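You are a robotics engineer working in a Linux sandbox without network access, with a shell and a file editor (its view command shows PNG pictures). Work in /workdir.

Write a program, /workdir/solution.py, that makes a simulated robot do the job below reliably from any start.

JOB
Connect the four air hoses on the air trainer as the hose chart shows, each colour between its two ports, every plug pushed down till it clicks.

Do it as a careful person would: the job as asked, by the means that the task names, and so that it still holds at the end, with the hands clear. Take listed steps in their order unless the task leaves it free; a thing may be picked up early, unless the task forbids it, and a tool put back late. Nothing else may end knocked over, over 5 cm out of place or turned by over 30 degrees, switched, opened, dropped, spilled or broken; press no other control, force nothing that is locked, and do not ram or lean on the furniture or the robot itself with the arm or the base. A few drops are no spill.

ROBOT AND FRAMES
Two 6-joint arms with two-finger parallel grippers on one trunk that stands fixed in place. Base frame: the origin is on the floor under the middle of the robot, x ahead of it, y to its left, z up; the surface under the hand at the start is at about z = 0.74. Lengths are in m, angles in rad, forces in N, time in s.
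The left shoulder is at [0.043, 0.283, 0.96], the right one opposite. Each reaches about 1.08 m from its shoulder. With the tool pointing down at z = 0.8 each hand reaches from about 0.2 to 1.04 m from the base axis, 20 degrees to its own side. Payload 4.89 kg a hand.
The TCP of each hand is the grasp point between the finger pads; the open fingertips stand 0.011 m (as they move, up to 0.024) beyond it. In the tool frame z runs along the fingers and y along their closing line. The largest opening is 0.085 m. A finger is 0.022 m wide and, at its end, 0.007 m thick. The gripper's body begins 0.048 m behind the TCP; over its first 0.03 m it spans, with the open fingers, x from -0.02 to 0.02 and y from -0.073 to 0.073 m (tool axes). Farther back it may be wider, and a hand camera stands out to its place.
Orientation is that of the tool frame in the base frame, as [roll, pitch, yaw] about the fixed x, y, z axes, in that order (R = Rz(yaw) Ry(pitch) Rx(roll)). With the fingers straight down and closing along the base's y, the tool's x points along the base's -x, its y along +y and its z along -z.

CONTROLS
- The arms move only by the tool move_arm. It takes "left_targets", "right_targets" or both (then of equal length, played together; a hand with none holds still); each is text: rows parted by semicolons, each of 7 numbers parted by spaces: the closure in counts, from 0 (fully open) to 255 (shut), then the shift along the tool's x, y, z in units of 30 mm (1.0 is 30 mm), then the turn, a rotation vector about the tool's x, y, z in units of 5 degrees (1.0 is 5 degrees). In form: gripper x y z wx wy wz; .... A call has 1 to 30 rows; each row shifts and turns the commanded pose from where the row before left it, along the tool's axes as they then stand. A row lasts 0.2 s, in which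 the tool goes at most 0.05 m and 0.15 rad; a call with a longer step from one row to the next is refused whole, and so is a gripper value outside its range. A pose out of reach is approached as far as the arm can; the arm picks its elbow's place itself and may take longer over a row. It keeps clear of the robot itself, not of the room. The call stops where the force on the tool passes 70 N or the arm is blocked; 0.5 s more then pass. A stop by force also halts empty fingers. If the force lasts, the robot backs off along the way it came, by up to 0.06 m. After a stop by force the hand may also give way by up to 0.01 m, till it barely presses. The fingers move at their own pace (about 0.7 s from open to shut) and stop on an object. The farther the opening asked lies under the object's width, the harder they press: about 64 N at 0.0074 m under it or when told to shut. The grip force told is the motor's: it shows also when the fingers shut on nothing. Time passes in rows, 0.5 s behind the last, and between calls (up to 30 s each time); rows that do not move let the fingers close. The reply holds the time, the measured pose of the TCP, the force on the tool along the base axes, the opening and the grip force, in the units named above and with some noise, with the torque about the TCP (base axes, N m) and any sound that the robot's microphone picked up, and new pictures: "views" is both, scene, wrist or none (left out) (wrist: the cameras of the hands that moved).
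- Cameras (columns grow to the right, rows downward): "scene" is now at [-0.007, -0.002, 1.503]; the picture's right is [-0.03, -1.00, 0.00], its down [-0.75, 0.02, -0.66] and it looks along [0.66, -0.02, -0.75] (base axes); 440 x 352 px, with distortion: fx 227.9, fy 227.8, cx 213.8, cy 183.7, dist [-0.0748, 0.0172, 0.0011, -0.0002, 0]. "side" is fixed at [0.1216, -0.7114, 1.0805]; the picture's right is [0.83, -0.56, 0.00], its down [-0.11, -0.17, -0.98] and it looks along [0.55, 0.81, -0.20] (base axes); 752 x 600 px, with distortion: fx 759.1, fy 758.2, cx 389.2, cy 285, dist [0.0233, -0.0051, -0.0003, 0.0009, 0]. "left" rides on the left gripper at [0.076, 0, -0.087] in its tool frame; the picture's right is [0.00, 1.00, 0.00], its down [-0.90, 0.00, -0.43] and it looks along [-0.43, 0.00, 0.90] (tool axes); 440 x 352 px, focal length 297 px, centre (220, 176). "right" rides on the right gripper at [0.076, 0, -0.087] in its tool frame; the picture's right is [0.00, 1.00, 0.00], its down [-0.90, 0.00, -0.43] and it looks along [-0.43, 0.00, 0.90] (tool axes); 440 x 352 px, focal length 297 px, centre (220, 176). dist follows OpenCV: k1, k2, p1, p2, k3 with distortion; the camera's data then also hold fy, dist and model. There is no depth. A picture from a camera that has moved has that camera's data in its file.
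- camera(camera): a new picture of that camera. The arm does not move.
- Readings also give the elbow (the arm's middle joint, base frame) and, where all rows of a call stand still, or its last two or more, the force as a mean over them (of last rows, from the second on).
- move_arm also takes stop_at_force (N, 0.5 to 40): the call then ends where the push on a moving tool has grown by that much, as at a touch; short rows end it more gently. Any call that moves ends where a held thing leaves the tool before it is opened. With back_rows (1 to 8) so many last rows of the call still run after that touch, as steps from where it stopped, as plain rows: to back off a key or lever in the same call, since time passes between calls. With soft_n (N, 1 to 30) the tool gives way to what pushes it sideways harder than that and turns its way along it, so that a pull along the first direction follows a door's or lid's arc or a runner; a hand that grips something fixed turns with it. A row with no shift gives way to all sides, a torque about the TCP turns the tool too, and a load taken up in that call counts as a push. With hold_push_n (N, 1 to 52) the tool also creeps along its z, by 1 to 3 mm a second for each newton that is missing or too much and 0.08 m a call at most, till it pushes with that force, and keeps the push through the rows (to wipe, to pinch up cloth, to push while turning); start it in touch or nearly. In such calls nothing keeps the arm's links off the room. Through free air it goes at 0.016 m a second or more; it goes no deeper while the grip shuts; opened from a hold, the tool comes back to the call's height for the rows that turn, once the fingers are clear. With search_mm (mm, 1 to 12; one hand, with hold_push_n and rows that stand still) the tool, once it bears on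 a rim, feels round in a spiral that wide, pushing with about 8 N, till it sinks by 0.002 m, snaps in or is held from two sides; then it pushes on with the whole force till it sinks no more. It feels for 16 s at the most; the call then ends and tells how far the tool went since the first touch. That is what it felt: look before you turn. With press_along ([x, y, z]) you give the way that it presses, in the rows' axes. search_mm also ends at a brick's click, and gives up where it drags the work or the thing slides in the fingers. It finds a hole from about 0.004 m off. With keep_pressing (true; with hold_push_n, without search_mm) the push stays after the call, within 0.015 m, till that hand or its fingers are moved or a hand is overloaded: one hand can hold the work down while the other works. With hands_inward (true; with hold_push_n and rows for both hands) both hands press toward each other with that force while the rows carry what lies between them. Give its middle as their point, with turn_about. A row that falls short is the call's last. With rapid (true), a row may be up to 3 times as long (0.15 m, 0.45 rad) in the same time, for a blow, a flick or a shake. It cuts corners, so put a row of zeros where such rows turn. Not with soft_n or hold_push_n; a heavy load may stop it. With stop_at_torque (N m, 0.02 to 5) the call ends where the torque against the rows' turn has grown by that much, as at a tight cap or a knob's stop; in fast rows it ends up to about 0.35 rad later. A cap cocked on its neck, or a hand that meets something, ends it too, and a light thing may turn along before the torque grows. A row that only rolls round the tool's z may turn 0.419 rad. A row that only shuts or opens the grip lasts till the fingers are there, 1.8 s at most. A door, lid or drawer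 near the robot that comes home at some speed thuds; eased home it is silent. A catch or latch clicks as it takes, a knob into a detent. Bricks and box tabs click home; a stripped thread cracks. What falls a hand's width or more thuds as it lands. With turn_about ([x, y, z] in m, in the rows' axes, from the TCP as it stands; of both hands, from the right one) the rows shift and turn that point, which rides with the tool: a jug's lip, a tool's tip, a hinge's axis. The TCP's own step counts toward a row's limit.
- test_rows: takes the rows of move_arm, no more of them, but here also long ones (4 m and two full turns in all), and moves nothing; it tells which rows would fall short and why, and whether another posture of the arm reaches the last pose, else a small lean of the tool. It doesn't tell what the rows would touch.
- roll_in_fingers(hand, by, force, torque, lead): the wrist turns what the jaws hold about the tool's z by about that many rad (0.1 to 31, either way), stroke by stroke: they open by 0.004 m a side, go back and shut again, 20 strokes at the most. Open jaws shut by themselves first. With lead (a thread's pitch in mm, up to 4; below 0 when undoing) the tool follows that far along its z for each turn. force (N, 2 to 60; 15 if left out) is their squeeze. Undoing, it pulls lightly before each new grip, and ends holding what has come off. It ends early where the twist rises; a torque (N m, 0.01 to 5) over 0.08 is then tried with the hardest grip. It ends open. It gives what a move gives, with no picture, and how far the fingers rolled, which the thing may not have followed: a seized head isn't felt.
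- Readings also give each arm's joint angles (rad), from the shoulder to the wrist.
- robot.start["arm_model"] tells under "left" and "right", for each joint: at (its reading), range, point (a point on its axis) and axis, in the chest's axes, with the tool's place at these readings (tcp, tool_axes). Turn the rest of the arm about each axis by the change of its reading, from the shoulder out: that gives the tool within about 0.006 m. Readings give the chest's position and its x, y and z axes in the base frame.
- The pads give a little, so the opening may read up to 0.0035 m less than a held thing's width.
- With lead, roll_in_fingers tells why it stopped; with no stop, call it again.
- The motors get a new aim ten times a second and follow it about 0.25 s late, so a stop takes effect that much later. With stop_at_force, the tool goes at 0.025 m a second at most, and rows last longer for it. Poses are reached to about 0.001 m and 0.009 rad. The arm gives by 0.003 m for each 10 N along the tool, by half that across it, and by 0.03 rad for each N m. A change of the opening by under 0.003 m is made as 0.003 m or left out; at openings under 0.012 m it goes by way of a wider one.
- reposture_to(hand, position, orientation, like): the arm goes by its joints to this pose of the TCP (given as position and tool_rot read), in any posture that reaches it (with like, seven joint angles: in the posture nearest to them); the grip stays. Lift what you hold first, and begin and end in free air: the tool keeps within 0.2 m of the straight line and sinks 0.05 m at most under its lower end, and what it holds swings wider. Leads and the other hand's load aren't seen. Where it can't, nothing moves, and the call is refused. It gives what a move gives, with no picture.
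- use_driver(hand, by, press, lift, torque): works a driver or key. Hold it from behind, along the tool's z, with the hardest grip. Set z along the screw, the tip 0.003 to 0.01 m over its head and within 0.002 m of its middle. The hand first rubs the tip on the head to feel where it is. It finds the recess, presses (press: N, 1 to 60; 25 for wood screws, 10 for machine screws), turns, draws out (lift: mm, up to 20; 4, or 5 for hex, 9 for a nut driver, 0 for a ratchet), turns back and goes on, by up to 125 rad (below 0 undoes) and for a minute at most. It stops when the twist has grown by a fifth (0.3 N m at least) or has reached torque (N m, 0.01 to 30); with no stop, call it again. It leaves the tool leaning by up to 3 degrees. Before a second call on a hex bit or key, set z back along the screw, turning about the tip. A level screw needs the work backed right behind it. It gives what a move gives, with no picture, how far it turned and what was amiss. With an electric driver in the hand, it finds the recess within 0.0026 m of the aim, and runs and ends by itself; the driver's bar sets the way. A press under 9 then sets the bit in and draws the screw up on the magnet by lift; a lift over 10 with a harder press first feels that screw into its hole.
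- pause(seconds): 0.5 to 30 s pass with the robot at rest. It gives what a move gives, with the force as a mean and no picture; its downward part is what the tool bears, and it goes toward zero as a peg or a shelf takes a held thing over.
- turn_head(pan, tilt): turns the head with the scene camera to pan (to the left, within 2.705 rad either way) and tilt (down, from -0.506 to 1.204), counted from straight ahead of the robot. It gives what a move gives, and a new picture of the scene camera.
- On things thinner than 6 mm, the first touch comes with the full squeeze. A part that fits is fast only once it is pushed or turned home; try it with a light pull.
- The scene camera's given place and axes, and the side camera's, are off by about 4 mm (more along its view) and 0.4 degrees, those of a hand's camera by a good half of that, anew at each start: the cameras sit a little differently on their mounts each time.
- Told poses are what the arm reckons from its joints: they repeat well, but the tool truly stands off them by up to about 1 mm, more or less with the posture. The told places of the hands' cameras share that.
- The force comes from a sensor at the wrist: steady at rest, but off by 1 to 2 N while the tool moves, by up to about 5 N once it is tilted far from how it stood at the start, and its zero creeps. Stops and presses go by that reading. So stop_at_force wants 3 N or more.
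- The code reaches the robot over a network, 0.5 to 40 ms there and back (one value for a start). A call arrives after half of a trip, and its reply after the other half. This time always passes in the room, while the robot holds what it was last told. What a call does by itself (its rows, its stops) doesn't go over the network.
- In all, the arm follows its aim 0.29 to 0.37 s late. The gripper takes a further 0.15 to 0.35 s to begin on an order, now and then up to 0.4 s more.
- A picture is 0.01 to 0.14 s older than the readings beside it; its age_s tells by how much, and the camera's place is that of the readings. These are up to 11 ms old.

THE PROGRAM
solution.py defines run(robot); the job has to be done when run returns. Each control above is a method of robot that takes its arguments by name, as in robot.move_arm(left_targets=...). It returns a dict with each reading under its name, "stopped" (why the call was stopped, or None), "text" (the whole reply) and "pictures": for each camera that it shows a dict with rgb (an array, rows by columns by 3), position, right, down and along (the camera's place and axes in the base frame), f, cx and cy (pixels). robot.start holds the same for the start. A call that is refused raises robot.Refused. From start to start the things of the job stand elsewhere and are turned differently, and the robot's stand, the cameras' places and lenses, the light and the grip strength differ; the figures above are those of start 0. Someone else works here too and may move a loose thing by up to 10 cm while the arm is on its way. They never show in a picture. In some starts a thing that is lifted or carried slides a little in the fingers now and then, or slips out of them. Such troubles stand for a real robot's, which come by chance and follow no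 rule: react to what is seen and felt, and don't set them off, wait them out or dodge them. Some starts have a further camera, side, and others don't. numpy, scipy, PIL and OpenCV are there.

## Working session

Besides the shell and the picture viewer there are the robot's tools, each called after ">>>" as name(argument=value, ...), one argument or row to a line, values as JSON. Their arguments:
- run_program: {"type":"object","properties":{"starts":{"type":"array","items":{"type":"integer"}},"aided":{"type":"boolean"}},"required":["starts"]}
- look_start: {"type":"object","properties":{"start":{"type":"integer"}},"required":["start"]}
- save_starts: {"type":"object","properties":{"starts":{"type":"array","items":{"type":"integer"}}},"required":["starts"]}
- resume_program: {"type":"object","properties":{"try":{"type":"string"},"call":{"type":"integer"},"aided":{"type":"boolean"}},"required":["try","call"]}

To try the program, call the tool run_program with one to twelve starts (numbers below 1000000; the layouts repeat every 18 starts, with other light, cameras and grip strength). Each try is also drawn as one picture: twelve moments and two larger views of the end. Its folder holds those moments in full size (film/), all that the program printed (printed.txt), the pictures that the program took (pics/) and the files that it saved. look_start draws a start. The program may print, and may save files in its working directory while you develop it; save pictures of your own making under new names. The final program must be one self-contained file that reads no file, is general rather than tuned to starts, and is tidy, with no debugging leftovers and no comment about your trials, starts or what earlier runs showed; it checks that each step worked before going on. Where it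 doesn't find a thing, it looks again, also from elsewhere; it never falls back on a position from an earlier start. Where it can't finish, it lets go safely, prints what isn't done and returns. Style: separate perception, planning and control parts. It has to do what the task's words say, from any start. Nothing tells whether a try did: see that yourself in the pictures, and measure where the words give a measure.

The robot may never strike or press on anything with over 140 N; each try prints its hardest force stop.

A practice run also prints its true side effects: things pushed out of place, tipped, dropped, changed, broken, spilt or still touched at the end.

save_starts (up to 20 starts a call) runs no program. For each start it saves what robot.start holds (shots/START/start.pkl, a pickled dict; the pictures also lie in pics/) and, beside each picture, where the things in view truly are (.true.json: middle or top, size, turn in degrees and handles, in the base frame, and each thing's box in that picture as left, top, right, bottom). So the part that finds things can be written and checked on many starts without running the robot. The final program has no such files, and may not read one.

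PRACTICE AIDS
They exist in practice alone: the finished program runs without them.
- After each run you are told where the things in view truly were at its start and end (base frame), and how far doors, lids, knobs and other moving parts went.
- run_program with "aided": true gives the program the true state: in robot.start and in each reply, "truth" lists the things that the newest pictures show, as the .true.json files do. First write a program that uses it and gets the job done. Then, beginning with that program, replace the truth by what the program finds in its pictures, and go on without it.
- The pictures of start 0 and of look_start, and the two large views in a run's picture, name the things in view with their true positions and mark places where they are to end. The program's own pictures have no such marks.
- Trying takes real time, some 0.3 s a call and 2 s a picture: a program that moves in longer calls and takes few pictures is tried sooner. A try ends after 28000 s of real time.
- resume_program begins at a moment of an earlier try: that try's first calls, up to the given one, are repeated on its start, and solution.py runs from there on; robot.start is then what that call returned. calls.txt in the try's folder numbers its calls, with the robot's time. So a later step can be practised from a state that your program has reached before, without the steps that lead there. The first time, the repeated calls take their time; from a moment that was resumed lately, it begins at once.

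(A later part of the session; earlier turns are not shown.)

```bash
cd /workdir/dev; cat parts/p3_plug.py
```

```text
# ---- hoses and plugs ----

def matte_log(rgb):
    """The logarithm of a picture with the lamp's warm gloss taken off."""
    gloss = np.array([1.0, 0.94, 0.88], np.float32)
    return np.log(rgb - gloss * np.maximum(((rgb - 50) / gloss).min(axis=-1, keepdims=True), 0) + 6)


def colour_share(log, colour, strict=False):
    """How surely each pixel has this hose colour, 0 to 1, from the ratios of its channels.

    Where strict, the duller blue of the valve and yellow of brass don't count.
    """
    red, blue = log[..., 0] - log[..., 1], log[..., 2] - log[..., 1]
    if colour == "red":
        share = ramp(red, 0.3, 0.6) * ramp(red + blue, 0.05, 0.35)
    elif colour == "yellow":
        share = ramp(-blue - 0.25 * strict, 0.6, 1.0) * ramp(red, -0.1, 0.05) * ramp(red, 0.7, 0.55)
    elif colour == "green":
        share = ramp(-red - blue, 0.6, 1.0) * ramp(-red, 0.15, 0.35) * ramp(-blue, 0.15, 0.3)
    else:
        share = np.where(strict, ramp(blue - red, 0.8, 1.0), ramp(blue - red, 0.45, 0.8))
        share = share * ramp(blue, 0.03, 0.18)
    return (share * ramp(log.max(axis=-1), 3.2, 3.5)).astype(np.float32)


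def range_to_room(eye, rays):
    """How far each ray goes till it meets the table, the trainer or the chart."""
    inverse = 1 / np.where(np.abs(rays) < 1e-6, 1e-6, rays)
    nearest = np.where(rays[..., 2] < 0, -eye[2] * inverse[..., 2], 2.0)
    for box in TRAINER.values():
        first, second = ((np.asarray(corner) - eye) * inverse for corner in box)
        enter, leave = np.minimum(first, second).max(axis=-1), np.maximum(first, second).min(axis=-1)
        nearest = np.where((enter < leave) & (enter > 0), np.minimum(enter, nearest), nearest)
    to_chart = ((CHART_FOOT - eye) @ CHART_NORMAL) / np.minimum(rays @ CHART_NORMAL, -1e-6)
    on_chart = (chart_distance(eye + to_chart[..., None] * rays) < 0.001) & (to_chart > 0)
    return np.minimum(np.where(on_chart, np.minimum(to_chart, nearest), nearest), 2.0)


class HosePicture(Picture):
    """A hand camera's picture in the trainer's frame, with the share of each hose colour."""

    def __init__(self, data, pose, tool, opening):
        super().__init__(data, pose, tool, opening)
        height, width = self.free.shape
        pixels = np.stack(np.meshgrid(np.arange(0, width, 2), np.arange(0, height, 2)), axis=-1) + 0.5
        self.range = cv2.resize(range_to_room(self.position, self.rays(pixels)).astype(np.float32),
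                                (width, height), interpolation=cv2.INTER_NEAREST)
        valve = self.cover([box_corners(*TRAINER["valve"])], 3)
        brass = self.cover([box_corners(*TRAINER["supply"])]
                           + [box_corners(port - [0.01, 0.01, 0], port + [0.01, 0.01, 0])
                              for port in PORTS.values()], 2)
        strict = {"blue": valve, "yellow": brass}
        matte = matte_log(self.rgb)
        self.shares = np.dstack([colour_share(matte, colour, strict.get(colour, False)) for colour in COLOURS])
        self.hide([CHART_FOOT + np.array([up * CHART_SLOPE + [0, y, 0] for up in ups for y in ys])
                   for ups, ys in CHART_COLOURED], 1)

    def share(self, colour):
        return np.ascontiguousarray(self.shares[..., COLOURS.index(colour)])

    def sees(self, points, slack=0.003):
        """Which of a 2-d array of points are in view and not behind the fingers or the trainer."""
        offset = points - self.position
        return ((self.sample(self.free, points) > 0.5) & (offset @ self.pose[:3, 2] > 0.03)
                & (np.linalg.norm(offset, axis=-1) < self.sample(self.range, points) + slack))


class Cutout:
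    """What one picture shows of a colour around a point, on the plane there that faces it."""

    def __init__(self, picture, colour, centre):
        self.eye, self.colour = picture.position, colour
        self.distance = np.linalg.norm(centre - self.eye)
        self.axes = axes_from(centre - self.eye, picture.pose[:3, 0])
        offsets = np.arange(-0.036, 0.0361, 0.001)
        flat = plane_grid(offsets, offsets, 0)
        points = centre + flat @ self.axes.T
        shares = picture.sample(picture.shares, points)
        self.image = shares[..., COLOURS.index(colour)]
        others = cv2.dilate(shares.sum(axis=-1) - self.image, np.ones((3, 3), np.uint8))
        self.used = (picture.sees(points, 0.018) & (others < 0.4)
                     & (np.linalg.norm(flat, axis=-1) <= offsets[-1]))
        self.points = flat[self.used][:, :2].astype(np.float32)
        self.pixel = 1 / picture.scale_at(centre)
        self.soften(0)

    def soften(self, blur):
        """Blur both the picture and the outlines that are compared with it."""
        self.edge = 0.55 * np.hypot(blur, max(0.0007, 0.7 * self.pixel))
        image = self.image
        if blur:
            used = self.used.astype(np.float32)
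            image = (cv2.GaussianBlur(image * used, (0, 0), blur / 0.001)
                     / np.maximum(cv2.GaussianBlur(used, (0, 0), blur / 0.001), 1e-3))
        self.values = image[self.used]

    def flatten(self, points):
        local = (points - self.eye) @ self.axes
        return (local[:, :2] * (self.distance / local[:, 2:])).astype(np.float32)

    def outside_body(self, plug):
        outline = cv2.convexHull(self.flatten(plug.body()))[:, 0]
        normals = unit(np.roll(outline, -1, axis=0) - outline)[:, ::-1].astype(np.float32) * np.float32([1, -1])
        return (normals @ self.points.T - (normals * outline).sum(axis=1)[:, None]).max(axis=0)

    def from_axis(self, plug, start, end):
        start, end = self.flatten(plug.along(np.array([start, end])))
        offset, way = self.points - start, end - start
        offset = offset - np.clip(offset @ way / (way @ way + 1e-12), 0, 1)[:, None] * way
        return np.hypot(offset[:, 0], offset[:, 1])

    def compare(self, plug, swell=0.0):
        """The share that the plug and the start of its hose should show, and the share seen."""
        def soft(outside):
            return 0.5 - 0.5 * np.tanh((outside - swell * self.pixel) / (2 * self.edge))

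        hose = self.from_axis(plug, -HEX_LENGTH, -BODY_LENGTH - 0.014)
        expected = np.maximum(soft(self.outside_body(plug)),
                              soft(hose - HOSE_RADIUS) - soft(hose + HOSE_RADIUS))
        if self.colour == "yellow":   # the brass stem may or may not pass for yellow
            stem = soft(self.from_axis(plug, 0, STEM_LENGTH - 0.002) - STEM_RADIUS - 0.0005)
            expected = np.maximum(expected, 0.8 * np.minimum(stem, self.values))
        return expected, self.values

    def match(self, plug, swell=0.0):
        """How well the plug's outline fits, 0 to 1, and the area of it that is in view."""
        expected, seen = self.compare(plug, swell)
        near = self.outside_body(plug) < 0.005
        overlap = np.minimum(expected, seen)[near].sum() / (np.maximum(expected, seen)[near].sum() + 1e-6)
        return overlap, expected[near].sum() * 1e-6


def resting(plug):
    """How far the plug is from lying or standing on what is under it, in units of the usual error."""
    corners = plug.body()
    gap = (corners[:, 2] - support_height(corners)).min()
    return np.array([np.arcsinh(gap / 0.001), np.arcsinh(plug.slant / 0.07)])


def fit_plug(pictures, guess):
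    """Move the guess till its outline fits the pictures."""
    cutouts = [Cutout(picture, guess.colour, guess.along(-0.018)) for picture in pictures]
    cutouts = [cutout for cutout in cutouts if len(cutout.points) > 200]
    if not cutouts:
        return Plug(guess.colour, guess.shoulder, guess.axis)

    def varied(values):
        axes = turn(values[3:6] / 0.015)
        middle = guess.middle + values[:3]
        axis = axes @ guess.axis
        return Plug(guess.colour, middle + axis * BODY_LENGTH / 2, axis, axes @ guess.corner)

    def misfits(values):
        plug, swell = varied(values), values[6] * 1000
        return np.concatenate([np.subtract(*cutout.compare(plug, swell)) * 0.09 / cutout.distance
                               for cutout in cutouts] + [resting(plug), [swell / 0.5]])

    values = np.zeros(7)
    for blur in (0.002, 0.0):
        for cutout in cutouts:
            cutout.soften(blur)
        values = descend(misfits, values, 0.00005)
    plug = varied(values)
    matches = np.array([cutout.match(plug, values[6] * 1000) for cutout in cutouts])
    in_view = matches[:, 1] > LEAST_IN_VIEW
    plug.match = float(matches[in_view, 0].min()) if in_view.any() else 0.0
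    return plug


def descend(misfits, values, step):
    """Damped Gauss-Newton search for the values with the least squared misfits."""
    errors, damping = misfits(values), 1e-3
    for _ in range(12):
        slopes = np.array([misfits(values + change) - errors for change in step * np.eye(len(values))])
        normal = slopes @ slopes.T
        for _ in range(6):
            move = -step * np.linalg.solve(normal + damping * np.eye(len(values)), slopes @ errors)
            trial = misfits(values + move)
            if trial @ trial < errors @ errors:
                values, errors, damping = values + move, trial, damping / 4
                break
            damping *= 8
        if np.abs(move).max() < step:
            break
    return values


def plug_near(pictures, colour, middle):
    """The plug whose body is at about this point, however it is turned."""
    cutouts = [Cutout(picture, colour, middle) for picture in pictures]
    for cutout in cutouts:
        cutout.soften(0.002)

    def misfit(plug):
        return sum((np.subtract(*cutout.compare(plug)) ** 2).sum() for cutout in cutouts) + 8 * abs(plug.slant)

    axes = [-UP] + [np.cos(dip) * level(heading) - np.sin(dip) * UP
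                    for dip in (0, 0.8, -0.6) for heading in np.arange(16) * np.pi / 8]
    guesses = sorted((Plug(colour, middle + 0.013 * axis, axis) for axis in axes), key=misfit)
    reverse = next(guess for guess in guesses if guess.axis @ guesses[0].axis < 0.2)
    fits = [fit_plug(pictures, guess) for guess in (guesses[0], reverse)]
    for cutout in cutouts:
        cutout.soften(0)
    return min(fits, key=misfit)


def find_plugs(pictures, colour, known=()):
    """The plugs of this colour in the work area, best first, but for the known ones."""
    thick = []
    for picture in pictures:
        radius = 0.0075 * picture.focal[0] / np.median(picture.range)
        disc = cv2.getStructuringElement(cv2.MORPH_ELLIPSE, (2 * round(radius) + 1,) * 2)
        thick.append(cv2.filter2D(picture.share(colour) * picture.free, -1, disc / disc.sum()))
    found = []
    for picture, image in zip(pictures, thick):
        left = np.where(picture.cover([plug.body() for plug in (*known, *found)], 6), 0, image)
        for _ in range(8):
            _, peak, _, pixel = cv2.minMaxLoc(cv2.GaussianBlur(left, (0, 0), 2))
            if peak < 0.55:
                break
            reach = picture.range[pixel[::-1]]
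            cv2.circle(left, pixel, round(0.018 * picture.focal[0] / reach), 0, -1)
            points = picture.position + np.outer(reach - np.arange(0.007, 0.16, 0.002), picture.rays(pixel))
            agreement = np.min([np.where(other.sees(points[None]), other.sample(other_image, points[None]), 0.6)[0]
                                for other, other_image in zip(pictures, thick)], axis=0)
            middle = points[np.argmax(agreement - 2 * np.abs(points[:, 2] - support_height(points) - PLUG_HALF_FLATS))]
            if not in_work_area(middle):
                continue
            plug = plug_near(pictures, colour, middle)
            if plug.match > 0.62 and all(np.linalg.norm(plug.middle - other.middle) > 0.012
                                        for other in (*known, *found)):
                found.append(plug)
                left[picture.cover([plug.body()], 6)] = 0
    return sorted(found, key=lambda plug: -plug.match)


def slide_plug(pictures, plug, reach):
    """The plug, slid along its axis by up to reach till its outline fits the pictures best.

    Gives None where no picture shows enough of it.
    """
    cutouts = [Cutout(picture, plug.colour, plug.along(-0.018)) for picture in pictures]
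    cutouts = [cutout for cutout in cutouts if cutout.match(plug)[1] > LEAST_IN_VIEW]
    if not cutouts:
        return None

    def misfit(slide):
        return 8000 * abs(slide) + sum((np.subtract(*cutout.compare(plug.slid(slide))) ** 2).sum()
                                       for cutout in cutouts)

    seen = plug.slid(min(np.arange(-reach, reach, 0.00025), key=misfit))
    seen.match = float(max(cutout.match(seen)[0] for cutout in cutouts))
    return seen


def fit_held(picture, held):
    """The plug in the fingers, in the tool frame, given about how it lies there; None if unseen."""
    between_pads = np.array([1, 0, 1])
    centred = Plug(held.colour, held.shoulder * between_pads, unit(held.axis * between_pads), held.corner)
    seen = slide_plug([picture], centred.moved(picture.tool), 0.012)
    return seen.moved(np.linalg.inv(picture.tool)) if seen and seen.match > 0.3 else None


def clutter_around(pictures, plug):
    """Points near the plug that hoses or other plugs may take up, carved out from the pictures."""
    across = np.arange(-0.045, 0.0451, 0.0015)
    heights = np.arange(max(0.001, plug.middle[2] - 0.03), plug.middle[2] + 0.035, 0.0015)
    points = np.stack([plane_grid(plug.middle[0] + across, plug.middle[1] + across, z).reshape(-1, 3)
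                       for z in heights])
    own = [plug.body(), plug.rings((STEM_LENGTH, STEM_RADIUS), (-BODY_LENGTH - 0.008, STEM_RADIUS))]
    filled, views = np.ones((*points.shape[:2], len(COLOURS))), np.zeros(points.shape[:2])
    for picture in pictures:
        shares = picture.shares.copy()
        shares[picture.cover(own, 3), COLOURS.index(plug.colour)] = 0
        seen = picture.sees(points)
        filled = np.where(seen[..., None], np.minimum(filled, picture.sample(shares, points)), filled)
        views += seen
    lying = points[..., 2] < support_height(points) + 2 * HOSE_RADIUS
    return points[(filled.max(axis=-1) > 0.4) & (views + lying >= 2)]


class TableMap:
    """How far each place on the table is from the trainer and from hoses that stay there."""

    STEP = 0.004

    def __init__(self, pictures, but_colour):
        grid = plane_grid(*(np.arange(low, high, self.STEP) for low, high in zip(*WORK_AREA)), HOSE_RADIUS)
        taken = (support_height(grid) > 0) | (grid[..., 0] > TRAINER["plate"][1][0])
        for picture in pictures:
            shares = np.delete(picture.shares, COLOURS.index(but_colour), axis=-1).max(axis=-1)
            taken |= picture.sees(grid) & (picture.sample(cv2.dilate(shares, np.ones((3, 3))), grid) > 0.5)
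        taken[[0, -1]] = taken[:, [0, -1]] = True
        self.distance = cv2.distanceTransform((~taken).astype(np.uint8), cv2.DIST_L2, 5) * self.STEP

    def room_at(self, points):
        cells = np.round((points[..., :2] - WORK_AREA[0]) / self.STEP).astype(int)
        cells = np.clip(cells, 0, np.subtract(self.distance.shape, 1))
        return self.distance[cells[..., 0], cells[..., 1]]
```

```bash
cd /workdir/dev; cat parts/p5_arm.py parts/p6_plan.py parts/p7_rig.py
```

```text
# ======================================================================================
# Planning
# ======================================================================================

# ---- reach and clearance ----

def hand_spheres(opening):
    """Rows of x, y, z and radius in the tool frame: those of the fingers, and of the rest."""
    tip, inner = fingertip_reach(opening), opening / 2
    fingers = [(x, side * (inner + depth * (FINGER_THICKNESS + 0.16 * back)), tip - back, 0)
               for side in (-1, 1) for depth in (0, 1) for back in (0, 0.009, 0.018, 0.028, 0.037)
               for x in np.linspace(-FINGER_HALF_WIDTH, FINGER_HALF_WIDTH, 4)]
    rest = [(0, 0, -0.105, 0.038), (0, 0, -0.14, 0.04), (0.08, 0, -0.091, 0.021),
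            (0.055, 0, -0.105, 0.009)]
    for side in (-1, 1):
        rest += [(0, side * (inner + 0.012), tip - 0.046, 0.015),
                 (0, side * (inner + 0.027), tip - 0.063, 0.016),
                 (0, side * 0.052, -0.064, 0.021), (0, side * 0.02, -0.068, 0.023),
                 (-0.042, side * 0.011, -0.086, 0.017), (-0.042, side * 0.011, -0.102, 0.017)]
    return np.array(fingers), np.array(rest)


def place_spheres(poses, spheres):
    centres = np.einsum("nij,kj->nki", poses[:, :3, :3], spheres[:, :3]) + poses[:, None, :3, 3]
    return np.concatenate([centres, np.broadcast_to(spheres[:, 3:], (*centres.shape[:2], 1))], -1)


def sphere_gap(first, second):
    """For each set of spheres in first, the least gap to the matching (or only) set in second."""
    apart = np.linalg.norm(first[..., :, None, :3] - second[..., None, :, :3], axis=-1)
    return (apart - first[..., :, None, 3] - second[..., None, :, 3]).min(axis=(-1, -2))


def room_gap(spheres, more_boxes=()):
    """For each set of spheres, the least gap to the table and to what stands fixed on it."""
    centres = spheres[..., :3]
    boxes = (*TRAINER.values(), *KEEP_OUT, *more_boxes)
    distance = np.minimum(np.minimum(centres[..., 2], chart_distance(centres)),
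                          box_distance(centres, boxes))
    return (distance - spheres[..., 3]).min(axis=-1)


class Arm:
    """Inverse kinematics of one arm, with its elbow up and its wrist ahead of its forearm."""

    def __init__(self, model, chest):
        points, axes = np.array(model["point"]), np.array(model["axis"])
        across = unit(axes[1])

        def in_plane(vector):
            return np.linalg.norm(vector - (vector @ across) * across)

        self.base = apply(chest, points[0])
        self.facing = np.arctan2(chest[1, 0], chest[0, 0])
        self.upper_arm = in_plane(points[3] - points[1])
        self.forearm = in_plane(points[4] - points[3])
        self.wrist_offset = (points[5] - points[0]) @ across
        self.wrist_link = abs((points[6] - points[5]) @ unit(axes[5]))
        self.hand_length = abs((np.array(model["tcp"]) - points[5]) @ unit(axes[6]))
        self.ranges = np.array(model["range"])

    def heading(self, poses):
        wrist = poses[..., :3, 3] - self.hand_length * poses[..., :3, 2] - self.base
        sideways = self.wrist_offset / np.hypot(wrist[..., 0], wrist[..., 1])
        return np.arctan2(wrist[..., 1], wrist[..., 0]) - np.arcsin(np.clip(sideways, -1, 1))

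    def solve(self, poses):
        """For each pose, the least angle left to a joint's end or a singularity, and the links.

        The links are spheres as in hand_spheres: 5 of the upper arm, 6 of the forearm, then
        those of the wrist.
        """
        def dot(first, second):
            return (first * second).sum(axis=-1)

        heading = self.heading(poses)
        ahead = np.stack([np.cos(heading), np.sin(heading), 0 * heading], axis=-1)
        across = np.cross(UP, ahead)
        tool_x, tool_z = poses[:, :3, 0], poses[:, :3, 2]
        wrist = poses[:, :3, 3] - self.hand_length * tool_z
        link = unit(np.cross(tool_z, across))
        knuckle = wrist - self.wrist_link * link
        out, rise = dot(knuckle - self.base, ahead), knuckle[:, 2] - self.base[2]
        bend = np.arccos(np.clip((out ** 2 + rise ** 2 - self.upper_arm ** 2 - self.forearm ** 2)
                                 / (2 * self.upper_arm * self.forearm), -1, 1))
        lift = np.arctan2(out, rise) - np.arctan2(self.forearm * np.sin(bend),
                                                  self.upper_arm + self.forearm * np.cos(bend))
        pitch = lift + bend - np.arctan2(-link[:, 2], dot(link, ahead))
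        roll = np.arctan2(dot(np.cross(-link, tool_x), tool_z), dot(-link, tool_x))
        spare = [np.minimum(angle - self.ranges[joint, 0], self.ranges[joint, 1] - angle)
                 for joint, angle in ((1, lift), (3, bend), (4, pitch), (6, roll))]
        spare += [bend - 0.25, np.arccos(np.minimum(np.abs(dot(tool_z, across)), 1)) - 0.3]

        inward = self.wrist_offset * across
        elbow = self.base + self.upper_arm * (np.sin(lift)[:, None] * ahead + np.cos(lift)[:, None] * UP)
        chain = [(self.base + inward, elbow + inward, 5, 0.065), (elbow, knuckle - inward, 6, 0.05),
                 (knuckle - 1.15 * inward, knuckle, 4, 0.05), (knuckle - 0.015 * link, wrist, 3, 0.05),
                 (wrist - 0.015 * tool_z, wrist + 0.07 * tool_z, 3, 0.048)]
        links = [np.column_stack([start + share * (end - start), np.full(len(poses), radius)])
                 for start, end, count, radius in chain for share in np.linspace(0, 1, count)]
        return np.min(spare, axis=0), np.stack(links, axis=1)

    def spheres(self, pose, opening):
        """All spheres of the arm and its hand at one pose."""
        fingers, rest = hand_spheres(opening)
        hand = place_spheres(pose[None], np.vstack([fingers[::7] + [0, 0, 0, 0.01], rest]))
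        return np.vstack([self.solve(pose[None])[1][0], hand[0]])

    def feasible(self, poses, opening, finger_gap=0.004, other_arm=None, more_boxes=()):
        """Which poses are in reach and clear of the room, the arm itself and the other arm."""
        poses = np.asarray(poses)
        spare, links = self.solve(poses)
        fingers, rest = (place_spheres(poses, spheres) for spheres in hand_spheres(opening))
        good = ((spare > 0.1) & (room_gap(fingers, more_boxes) >= finger_gap)
                & (room_gap(rest, more_boxes) > 0.005) & (room_gap(links[:, 5:], more_boxes) > 0.02)
                & (sphere_gap(rest, links[:, :10]) > 0.015))
        if other_arm is not None:
            good &= sphere_gap(np.concatenate([links, rest, fingers[:, ::7]], axis=1), other_arm) > 0.025
        return good

    def line(self, start, goal):
        """Poses on a straight line to goal, twisting the way round that the wrist can."""
        swings, twists = [], []
        for pose in (start, goal):
            tool_z = pose[:3, 2]
            swing = unit(np.cross(-UP, tool_z)) * np.arccos(np.clip(-tool_z[2], -1, 1))
            back = -turn(-swing) @ pose[:3, 0]
            heading = self.heading(pose)
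            swings.append(swing)
            twists.append(heading + wrap(np.arctan2(back[1], back[0]) - heading))
        angle = np.linalg.norm(swings[1] - swings[0]) + abs(twists[1] - twists[0])
        count = int(max(np.linalg.norm(goal[:3, 3] - start[:3, 3]) / 0.008, angle / 0.03)) + 1
        share = np.arange(1, count + 1)[:, None] / count
        twist = twists[0] + share * (twists[1] - twists[0])
        poses = np.tile(np.eye(4), (count, 1, 1))
        poses[:, :3, :3] = (turn(swings[0] + share * (swings[1] - swings[0])) @ turn(twist * UP)
                            @ np.diag([-1.0, 1.0, -1.0]))
        poses[:, :3, 3] = start[:3, 3] + share * (goal[:3, 3] - start[:3, 3])
        return poses

    def through(self, poses):
        return np.concatenate([self.line(start, goal) for start, goal in zip(poses, poses[1:])])

    def route(self, start, goal, opening, other_arm, more_boxes):
        """A clear way from start to goal, or None; it keeps over the hoses where it can."""
        def raised(pose, height):
            return shifted(pose, max(0.0, height - pose[2, 3]) * UP)

        low = min(start[2, 3], goal[2, 3])
        near = np.linalg.norm(goal[:3, 3] - start[:3, 3]) < 0.04
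        detours = [[]] if near or low >= 0.17 else []
        for height in (0.17, 0.23, 0.30, 0.38):
            detours.append([raised(start, height), raised(goal, height)])
        upright = turn(self.facing * UP) @ np.diag([-1.0, 1.0, -1.0])
        for height, out in itertools.product((0.25, 0.38), (0.5, 0.4)):
            middle = (start[:3, 3] + goal[:3, 3]) / 2
            home = make_pose([self.base[0] + out, middle[1], height], upright)
            detours += [[raised(start, 0.17), home, raised(goal, 0.17)], [home]]
        for detour in detours:
            way = self.through([start, *detour, goal])
            if self.feasible(way[2::2] if len(way) > 4 else way[-1:], opening, 0.004, other_arm, more_boxes).all():
                return way
        return None


# ---- where to look from ----

def view_pose(target, heading, lean, distance, twist=0.0):
    """The tool pose whose camera sees target above the fingers, from this distance.

    The line of sight goes along heading and leans from straight down by lean; twist turns the
    hand about that line.
    """
    sight = np.sin(lean) * level(heading) - np.cos(lean) * UP
    camera_side = turn(-twist * sight) @ (-np.cos(lean) * level(heading) - np.sin(lean) * UP)
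    aim = turn([0, 0.16, 0]) @ CAMERA_LOOK
    axes = axes_from(sight, camera_side) @ axes_from(aim, [1, 0, 0]).T
    return make_pose(target - distance * sight - axes @ CAMERA_PLACE, axes)


# ---- how to take a plug ----

@dataclass
class Grip:
    """A way to hold a plug: the fingers lean to its axis and come from the side called out."""
    out: np.ndarray
    lean: float
    depth: float      # how far the fingertips' corners reach past the axis
    opening: float
    from_above: bool  # whether the hand comes straight down, or along its fingers
    cost: float = 0.0

    def pose(self, plug):
        out = axes_from(plug.axis, self.out)[:, 0]
        tip, sin, cos = fingertip_reach(2 * PLUG_RADIUS), np.sin(self.lean), np.cos(self.lean)
        position = (plug.along(-(tip * cos + FINGER_HALF_WIDTH * sin + FINGER_SETBACK))
                    + (tip * sin + FINGER_HALF_WIDTH * cos - self.depth) * out)
        return make_pose(position, axes_from(cos * plug.axis - sin * out, sin * plug.axis + cos * out))

    def approach(self, plug):
        """Poses from where the hand has its last look down to where it closes."""
        pose = self.pose(plug)
        back = UP if self.from_above else -pose[:3, 2]
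        return np.array([shifted(pose, distance * back)
                         for distance in (0.06, 0.04, 0.028, 0.02, 0.014, 0.009, 0.004, 0)])


def finger_clearance(approach, opening, clutter):
    """The least distance from the clutter to the fingers as they come in and close."""
    tip, outer = fingertip_reach(2 * PLUG_RADIUS), opening / 2 + FINGER_THICKNESS
    if not len(clutter):
        return np.inf
    local = np.einsum("nji,nkj->nki", approach[:, :3, :3], clutter - approach[:, None, :3, 3])
    local[..., 1] = np.abs(local[..., 1])
    coming, closing = (((-FINGER_HALF_WIDTH, inner, tip - PAD_LENGTH), (FINGER_HALF_WIDTH, outer, tip))
                       for inner in (opening / 2, PLUG_RADIUS))
    return min(box_distance(local, [coming]).min(), box_distance(local[-1], [closing]).min())


def plan_grips(plug, clutter, obstacles):
    """The grips that keep the fingers clear of the room and the clutter, best first."""
    top = axes_from(plug.axis, UP + [-0.05, 0, 0])[:, 0]
    grips = []
    for roll, lean, depth, opening in itertools.product(
            np.radians([0, 12, -12, 30, -30, 60, -60, 90, -90]), np.radians([42, 35, 50, 60]),
            (0.006, 0.0045, 0.003), (0.027, 0.023)):
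        out = turn(roll * plug.axis) @ top
        grip = Grip(out, lean, depth, opening, from_above=out[2] > 0.5)
        approach = grip.approach(plug)
        fingers, rest = (place_spheres(approach[2:], spheres) for spheres in hand_spheres(opening))
        if room_gap(fingers, obstacles).min() < 0.0008 or room_gap(rest, obstacles).min() < 0.005:
            continue
        clearance = finger_clearance(approach, opening, clutter)
        grip.cost = (0.6 * abs(roll) + 2 * abs(lean - np.radians(42)) + 3e5 * (0.006 - depth) ** 2
                     + 80 * (0.027 - opening) + 700 * max(0.0, 0.003 - clearance) + 3 * (clearance < 0.0005))
        grips.append(grip)
    return sorted(grips, key=lambda grip: grip.cost)


# ---- how to bring it to its port ----

@dataclass
class Errand:
    """A plug that is to go into a port."""
    plug: Plug
    port: str
    anchor: str       # the port that holds the other plug of its hose, or None
    obstacles: list   # boxes around the other plugs that stand in ports
    landings: list    # free headings from the port, along which to lay the other plug down


@dataclass
class Plan:
    cost: float
    hand: str
    grip: Grip


def holding_pose(held, shoulder, axis, toward):
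    """The tool pose that gives the held plug this shoulder and axis, the fingers leaning toward."""
    axes = axes_from(axis, toward) @ axes_from(held.axis, [0, 0, 1]).T
    return make_pose(shoulder - axes @ held.shoulder, axes)


def upright_pose(held, shoulder, heading):
    """The tool pose that has the held plug pointing down, the fingers pointing along heading."""
    return holding_pose(held, shoulder, -UP, level(heading))


def port_headings(arm, held, port, wanted, obstacles):
    """The headings from which the arm can push the held plug home, the nearest to wanted first."""
    headings = sorted(np.radians(np.arange(-80, 91, 10)), key=lambda heading: abs(heading - wanted))
    heights = (-0.002, 0.03, 0.07)
    poses = [upright_pose(held, port + height * UP, heading) for heading in headings for height in heights]
    good = arm.feasible(poses, 0.027, -0.005, more_boxes=obstacles).reshape(len(headings), -1).all(axis=1)
    return [heading for heading, fine in zip(headings, good) if fine]


def lying_plug(colour, port, heading, distance):
    """A plug on the table that points away from the port, with its shoulder at this distance."""
    shoulder = np.append(port[:2], PLUG_HALF_FLATS) + distance * level(heading)
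    return Plug(colour, shoulder, level(heading))


def free_headings(table, arms, colour, port, wanted, distance, obstacles):
    """The headings from a front port along which a plug can be left to be taken later, best first."""
    rated = []
    for heading in np.radians(np.arange(145, 231, 5)):
        plug = lying_plug(colour, port, heading, distance)
        approach = Grip(UP, np.radians(42), 0.005, 0.027, True).approach(plug)
        if any(arm.feasible(approach, 0.027, 0, more_boxes=obstacles).all() for arm in arms.values()):
            room = np.minimum(table.room_at(plug.along(np.arange(-0.06, 0.02, 0.005))), 0.04).mean()
            rated.append((room - 0.012 * abs(heading - wanted), heading))
    return [heading for _, heading in sorted(rated, reverse=True)]


def hang_and_lay(held, start, port, heading, landing_heading):
    """Poses that lift a loose hose whole, then lay its other plug down on the way to the port."""
    landing = np.append(port[:2], 0) + LANDING_DISTANCE * level(landing_heading)
    top = upright_pose(held, landing + 0.30 * UP - 0.03 * level(heading), heading)
    return [start, shifted(start, (0.31 - start[2, 3]) * UP), top, shifted(top, -0.06 * UP),
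            shifted(top, -0.11 * UP - 0.06 * level(landing_heading)),
            upright_pose(held, port + 0.09 * UP, heading), upright_pose(held, port + HOVER * UP, heading)]


def swing_over(held, start, port, heading, anchor):
    """Poses that bring the second plug of a hose to its port, the hose always ahead of the hand."""
    return [start, shifted(start, 0.09 * UP)] + [
        upright_pose(held, shoulder, heading)
        for shoulder in (anchor - 0.05 * level(heading) + 0.11 * UP, port + 0.09 * UP, port + HOVER * UP)]


def clear_carry(arm, poses, obstacles, other_arm=None):
    return arm.feasible(arm.through(poses)[5::2], 2 * PLUG_RADIUS, 0, other_arm, obstacles).all()


def plan_carry(arm, errand, held, start, other_arm=None):
    """The way from start to over the port, as (cost, heading of the fingers there, poses), or None."""
    port = PORTS[errand.port]
    wanted = SECOND_HEADING if errand.anchor else FIRST_HEADING
    for heading in port_headings(arm, held, port, wanted, errand.obstacles)[:8]:
        if errand.anchor:
            ways = [swing_over(held, start, port, heading, PORTS[errand.anchor])]
        else:
            ways = [hang_and_lay(held, start, port, heading, landing) for landing in errand.landings[:3]]
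        for poses in ways:
            if clear_carry(arm, poses, errand.obstacles, other_arm):
                twist = wrap(heading - np.arctan2(-start[1, 0], -start[0, 0]))
                return 3 * abs(heading - wanted) + 0.5 * abs(twist), heading, poses
    return None


def plan_errand(arms, errand, clutter):
    """The hand and grip that do best for taking the plug and carrying it to its port, or None.

    A grip that is no good at the port will do, at a cost, to lay the plug down in a better place.
    """
    best = None
    for grip in plan_grips(errand.plug, clutter, errand.obstacles)[:60]:
        if best and grip.cost >= best.cost - 1.0:
            break
        approach = grip.approach(errand.plug)
        held = errand.plug.moved(np.linalg.inv(approach[-1]))
        for hand, arm in arms.items():
            if arm.feasible(approach, grip.opening, 0, more_boxes=errand.obstacles).all():
                carry = plan_carry(arm, errand, held, approach[-1])
                cost = grip.cost + (carry[0] if carry else 8) + abs(errand.plug.middle[1] - arm.base[1])
                if best is None or cost < best.cost:
                    best = Plan(cost, hand, grip)
    return best


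def plan_laying_down(arm, held, start, port, headings, obstacles):
    """Poses that lay the held plug on the table along one of these headings from the port, or None."""
    for heading in headings:
        plug = lying_plug(held.colour, port, heading, RESTING_DISTANCE)
        lying = holding_pose(held, plug.shoulder + 0.005 * UP, plug.axis, -UP)
        poses = [start, shifted(start, max(0.0, 0.17 - start[2, 3]) * UP), shifted(lying, 0.11 * UP), lying]
        if clear_carry(arm, poses, obstacles):
            return poses
    return None


# ======================================================================================
# Control
# ======================================================================================

class Rig:
    """The robot's hands and cameras, worked in the trainer's frame."""

    def __init__(self, robot):
        self.robot = robot
        self.reading = robot.start
        self.closure = {hand: self.counts(self.opening(hand)) for hand in HANDS}
        self.mounts = {hand: np.eye(4) for hand in HANDS}   # true camera pose in the told one
        self.sounds = ""
        self.obstacles = []   # boxes around the plugs that stand in their ports
        self.set_frame(make_pose([0.8, 0, ROUGH_TABLE_HEIGHT], np.eye(3)))

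    def set_frame(self, trainer_pose):
        """Work from now on in the frame that has this pose in the robot's base frame."""
        self.frame, self.from_base = trainer_pose, np.linalg.inv(trainer_pose)
        start = self.robot.start
        chest = self.from_base @ make_pose(start["chest position"], np.transpose(start["chest axes"]))
        self.arms = {hand: Arm(start["arm_model"][hand], chest) for hand in HANDS}

    def pose(self, hand):
        axes = Rotation.from_euler("xyz", self.reading[hand + "_tool_rot"]).as_matrix()
        return self.from_base @ make_pose(self.reading[hand + "_position"], axes)

    def opening(self, hand):
        return float(np.clip(self.reading[hand + "_finger_gap"], 0, FULL_OPENING))

    def force(self, hand):
        force = self.reading.get(hand + "_mean force", self.reading[hand + "_force"])
        return self.from_base[:3, :3] @ force

    def spheres(self, hand):
        return self.arms[hand].spheres(self.pose(hand), self.opening(hand))

    @staticmethod
    def counts(opening):
        return int(round(255 * (1 - opening / FULL_OPENING)))

    def play(self, hand, steps, **options):
        """Play steps (shift and turn in the tool frame); tells why it was stopped, if it was."""
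        for first in range(0, len(steps), 30):
            rows = "; ".join(
                f"{self.closure[hand]} "
                + " ".join(f"{value:.4f}" for value in (*step[:3] / 0.03, *np.degrees(step[3:]) / 5))
                for step in steps[first:first + 30])
            self.reading = self.robot.move_arm(**{hand + "_targets": rows}, **options)
            self.sounds += str(self.reading.get("heard") or "")
            if self.reading["stopped"]:
                return self.reading["stopped"]
        return None

    def follow(self, hand, way, pace=0.04, rest=2, **options):
        """Go along a dense list of poses by about pace a row, then stand for some rows."""
        def step_between(start, goal):
            change = np.linalg.inv(start) @ goal
            return np.concatenate([change[:3, 3], rotation_vector(change[:3, :3])])

        def rows_for(step):
            return max(np.linalg.norm(step[:3]) / pace, np.linalg.norm(step[3:]) / min(0.14, 7 * pace))

        steps, last = [], self.pose(hand)
        for index, pose in enumerate(way):
            if index + 1 < len(way) and rows_for(step_between(last, way[index + 1])) <= 1:
                continue
            step = step_between(last, pose)
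            count = max(1, int(np.ceil(rows_for(step))))
            part = step / count
            steps += [np.concatenate([turn(-done * part[3:]) @ part[:3], part[3:]]) for done in range(count)]
            last = pose
        return self.play(hand, steps + [np.zeros(6)] * rest, **options)

    def go_straight(self, hand, goal, pace=0.04, **options):
        return self.follow(hand, self.arms[hand].line(self.pose(hand), goal), pace, **options)

    def nudge(self, hand, shift, pace, rest=2, **options):
        """Shift the commanded pose, which under load is not the measured one."""
        count = max(1, int(np.ceil(np.linalg.norm(shift) / pace)))
        step = np.concatenate([self.pose(hand)[:3, :3].T @ shift / count, np.zeros(3)])
        return self.play(hand, [step] * count + [np.zeros(6)] * rest, **options)

    def route(self, hand, goal):
        return self.arms[hand].route(self.pose(hand), goal, self.opening(hand),
                                     self.spheres(OTHER[hand]), self.obstacles)

    def travel(self, hand, goals, opening=None):
        """Take the empty hand to the first of the goals that it can get to; tells if it did."""
        for goal in goals:
            wide = max(self.opening(hand), opening or 0)
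            if not self.arms[hand].feasible([goal], wide, 0.004, self.spheres(OTHER[hand]), self.obstacles)[0]:
                continue
            way = self.route(hand, goal)
            if way is None:
                continue
            if opening is not None:
                self.closure[hand] = self.counts(opening)
            self.follow(hand, way, rest=2 if len(way) > 20 else 5)
            if np.linalg.norm(self.pose(hand)[:3, 3] - goal[:3, 3]) < 0.01:
                return True
        return False

    def park(self, hand):
        arm = self.arms[hand]
        upright = turn(arm.facing * UP) @ np.diag([-1.0, 1.0, -1.0])
        goals = [make_pose(arm.base + upright @ [-out, SIDE[hand] * aside, -rise], upright)
                 for out, aside, rise in ((0.36, 0.06, 0.15), (0.36, 0.06, 0.22), (0.33, -0.02, 0.2))]
        if any(np.linalg.norm(self.pose(hand)[:3, 3] - goal[:3, 3]) < 0.01 for goal in goals):
            return True
        return self.travel(hand, goals)

    def park_both(self):
        for hand in sorted(HANDS, key=lambda hand: self.pose(hand)[2, 3]):
            self.park(hand)

    def wait(self, hand):
        """Stand still for long enough that the fingers settle and the force is told as a mean."""
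        self.play(hand, [np.zeros(6)] * 3)

    def set_opening(self, hand, opening):
        self.closure[hand] = self.counts(opening)
        self.play(hand, [np.zeros(6)] * 2)

    def shoot(self, camera):
        return self.robot.camera(camera=camera)["pictures"][camera]

    def camera_pose(self, hand, data):
        return self.from_base @ told_camera_pose(data) @ self.mounts[hand]

    def picture(self, hand):
        data = self.shoot(hand)
        return HosePicture(data, self.camera_pose(hand, data), self.pose(hand), self.opening(hand))
```

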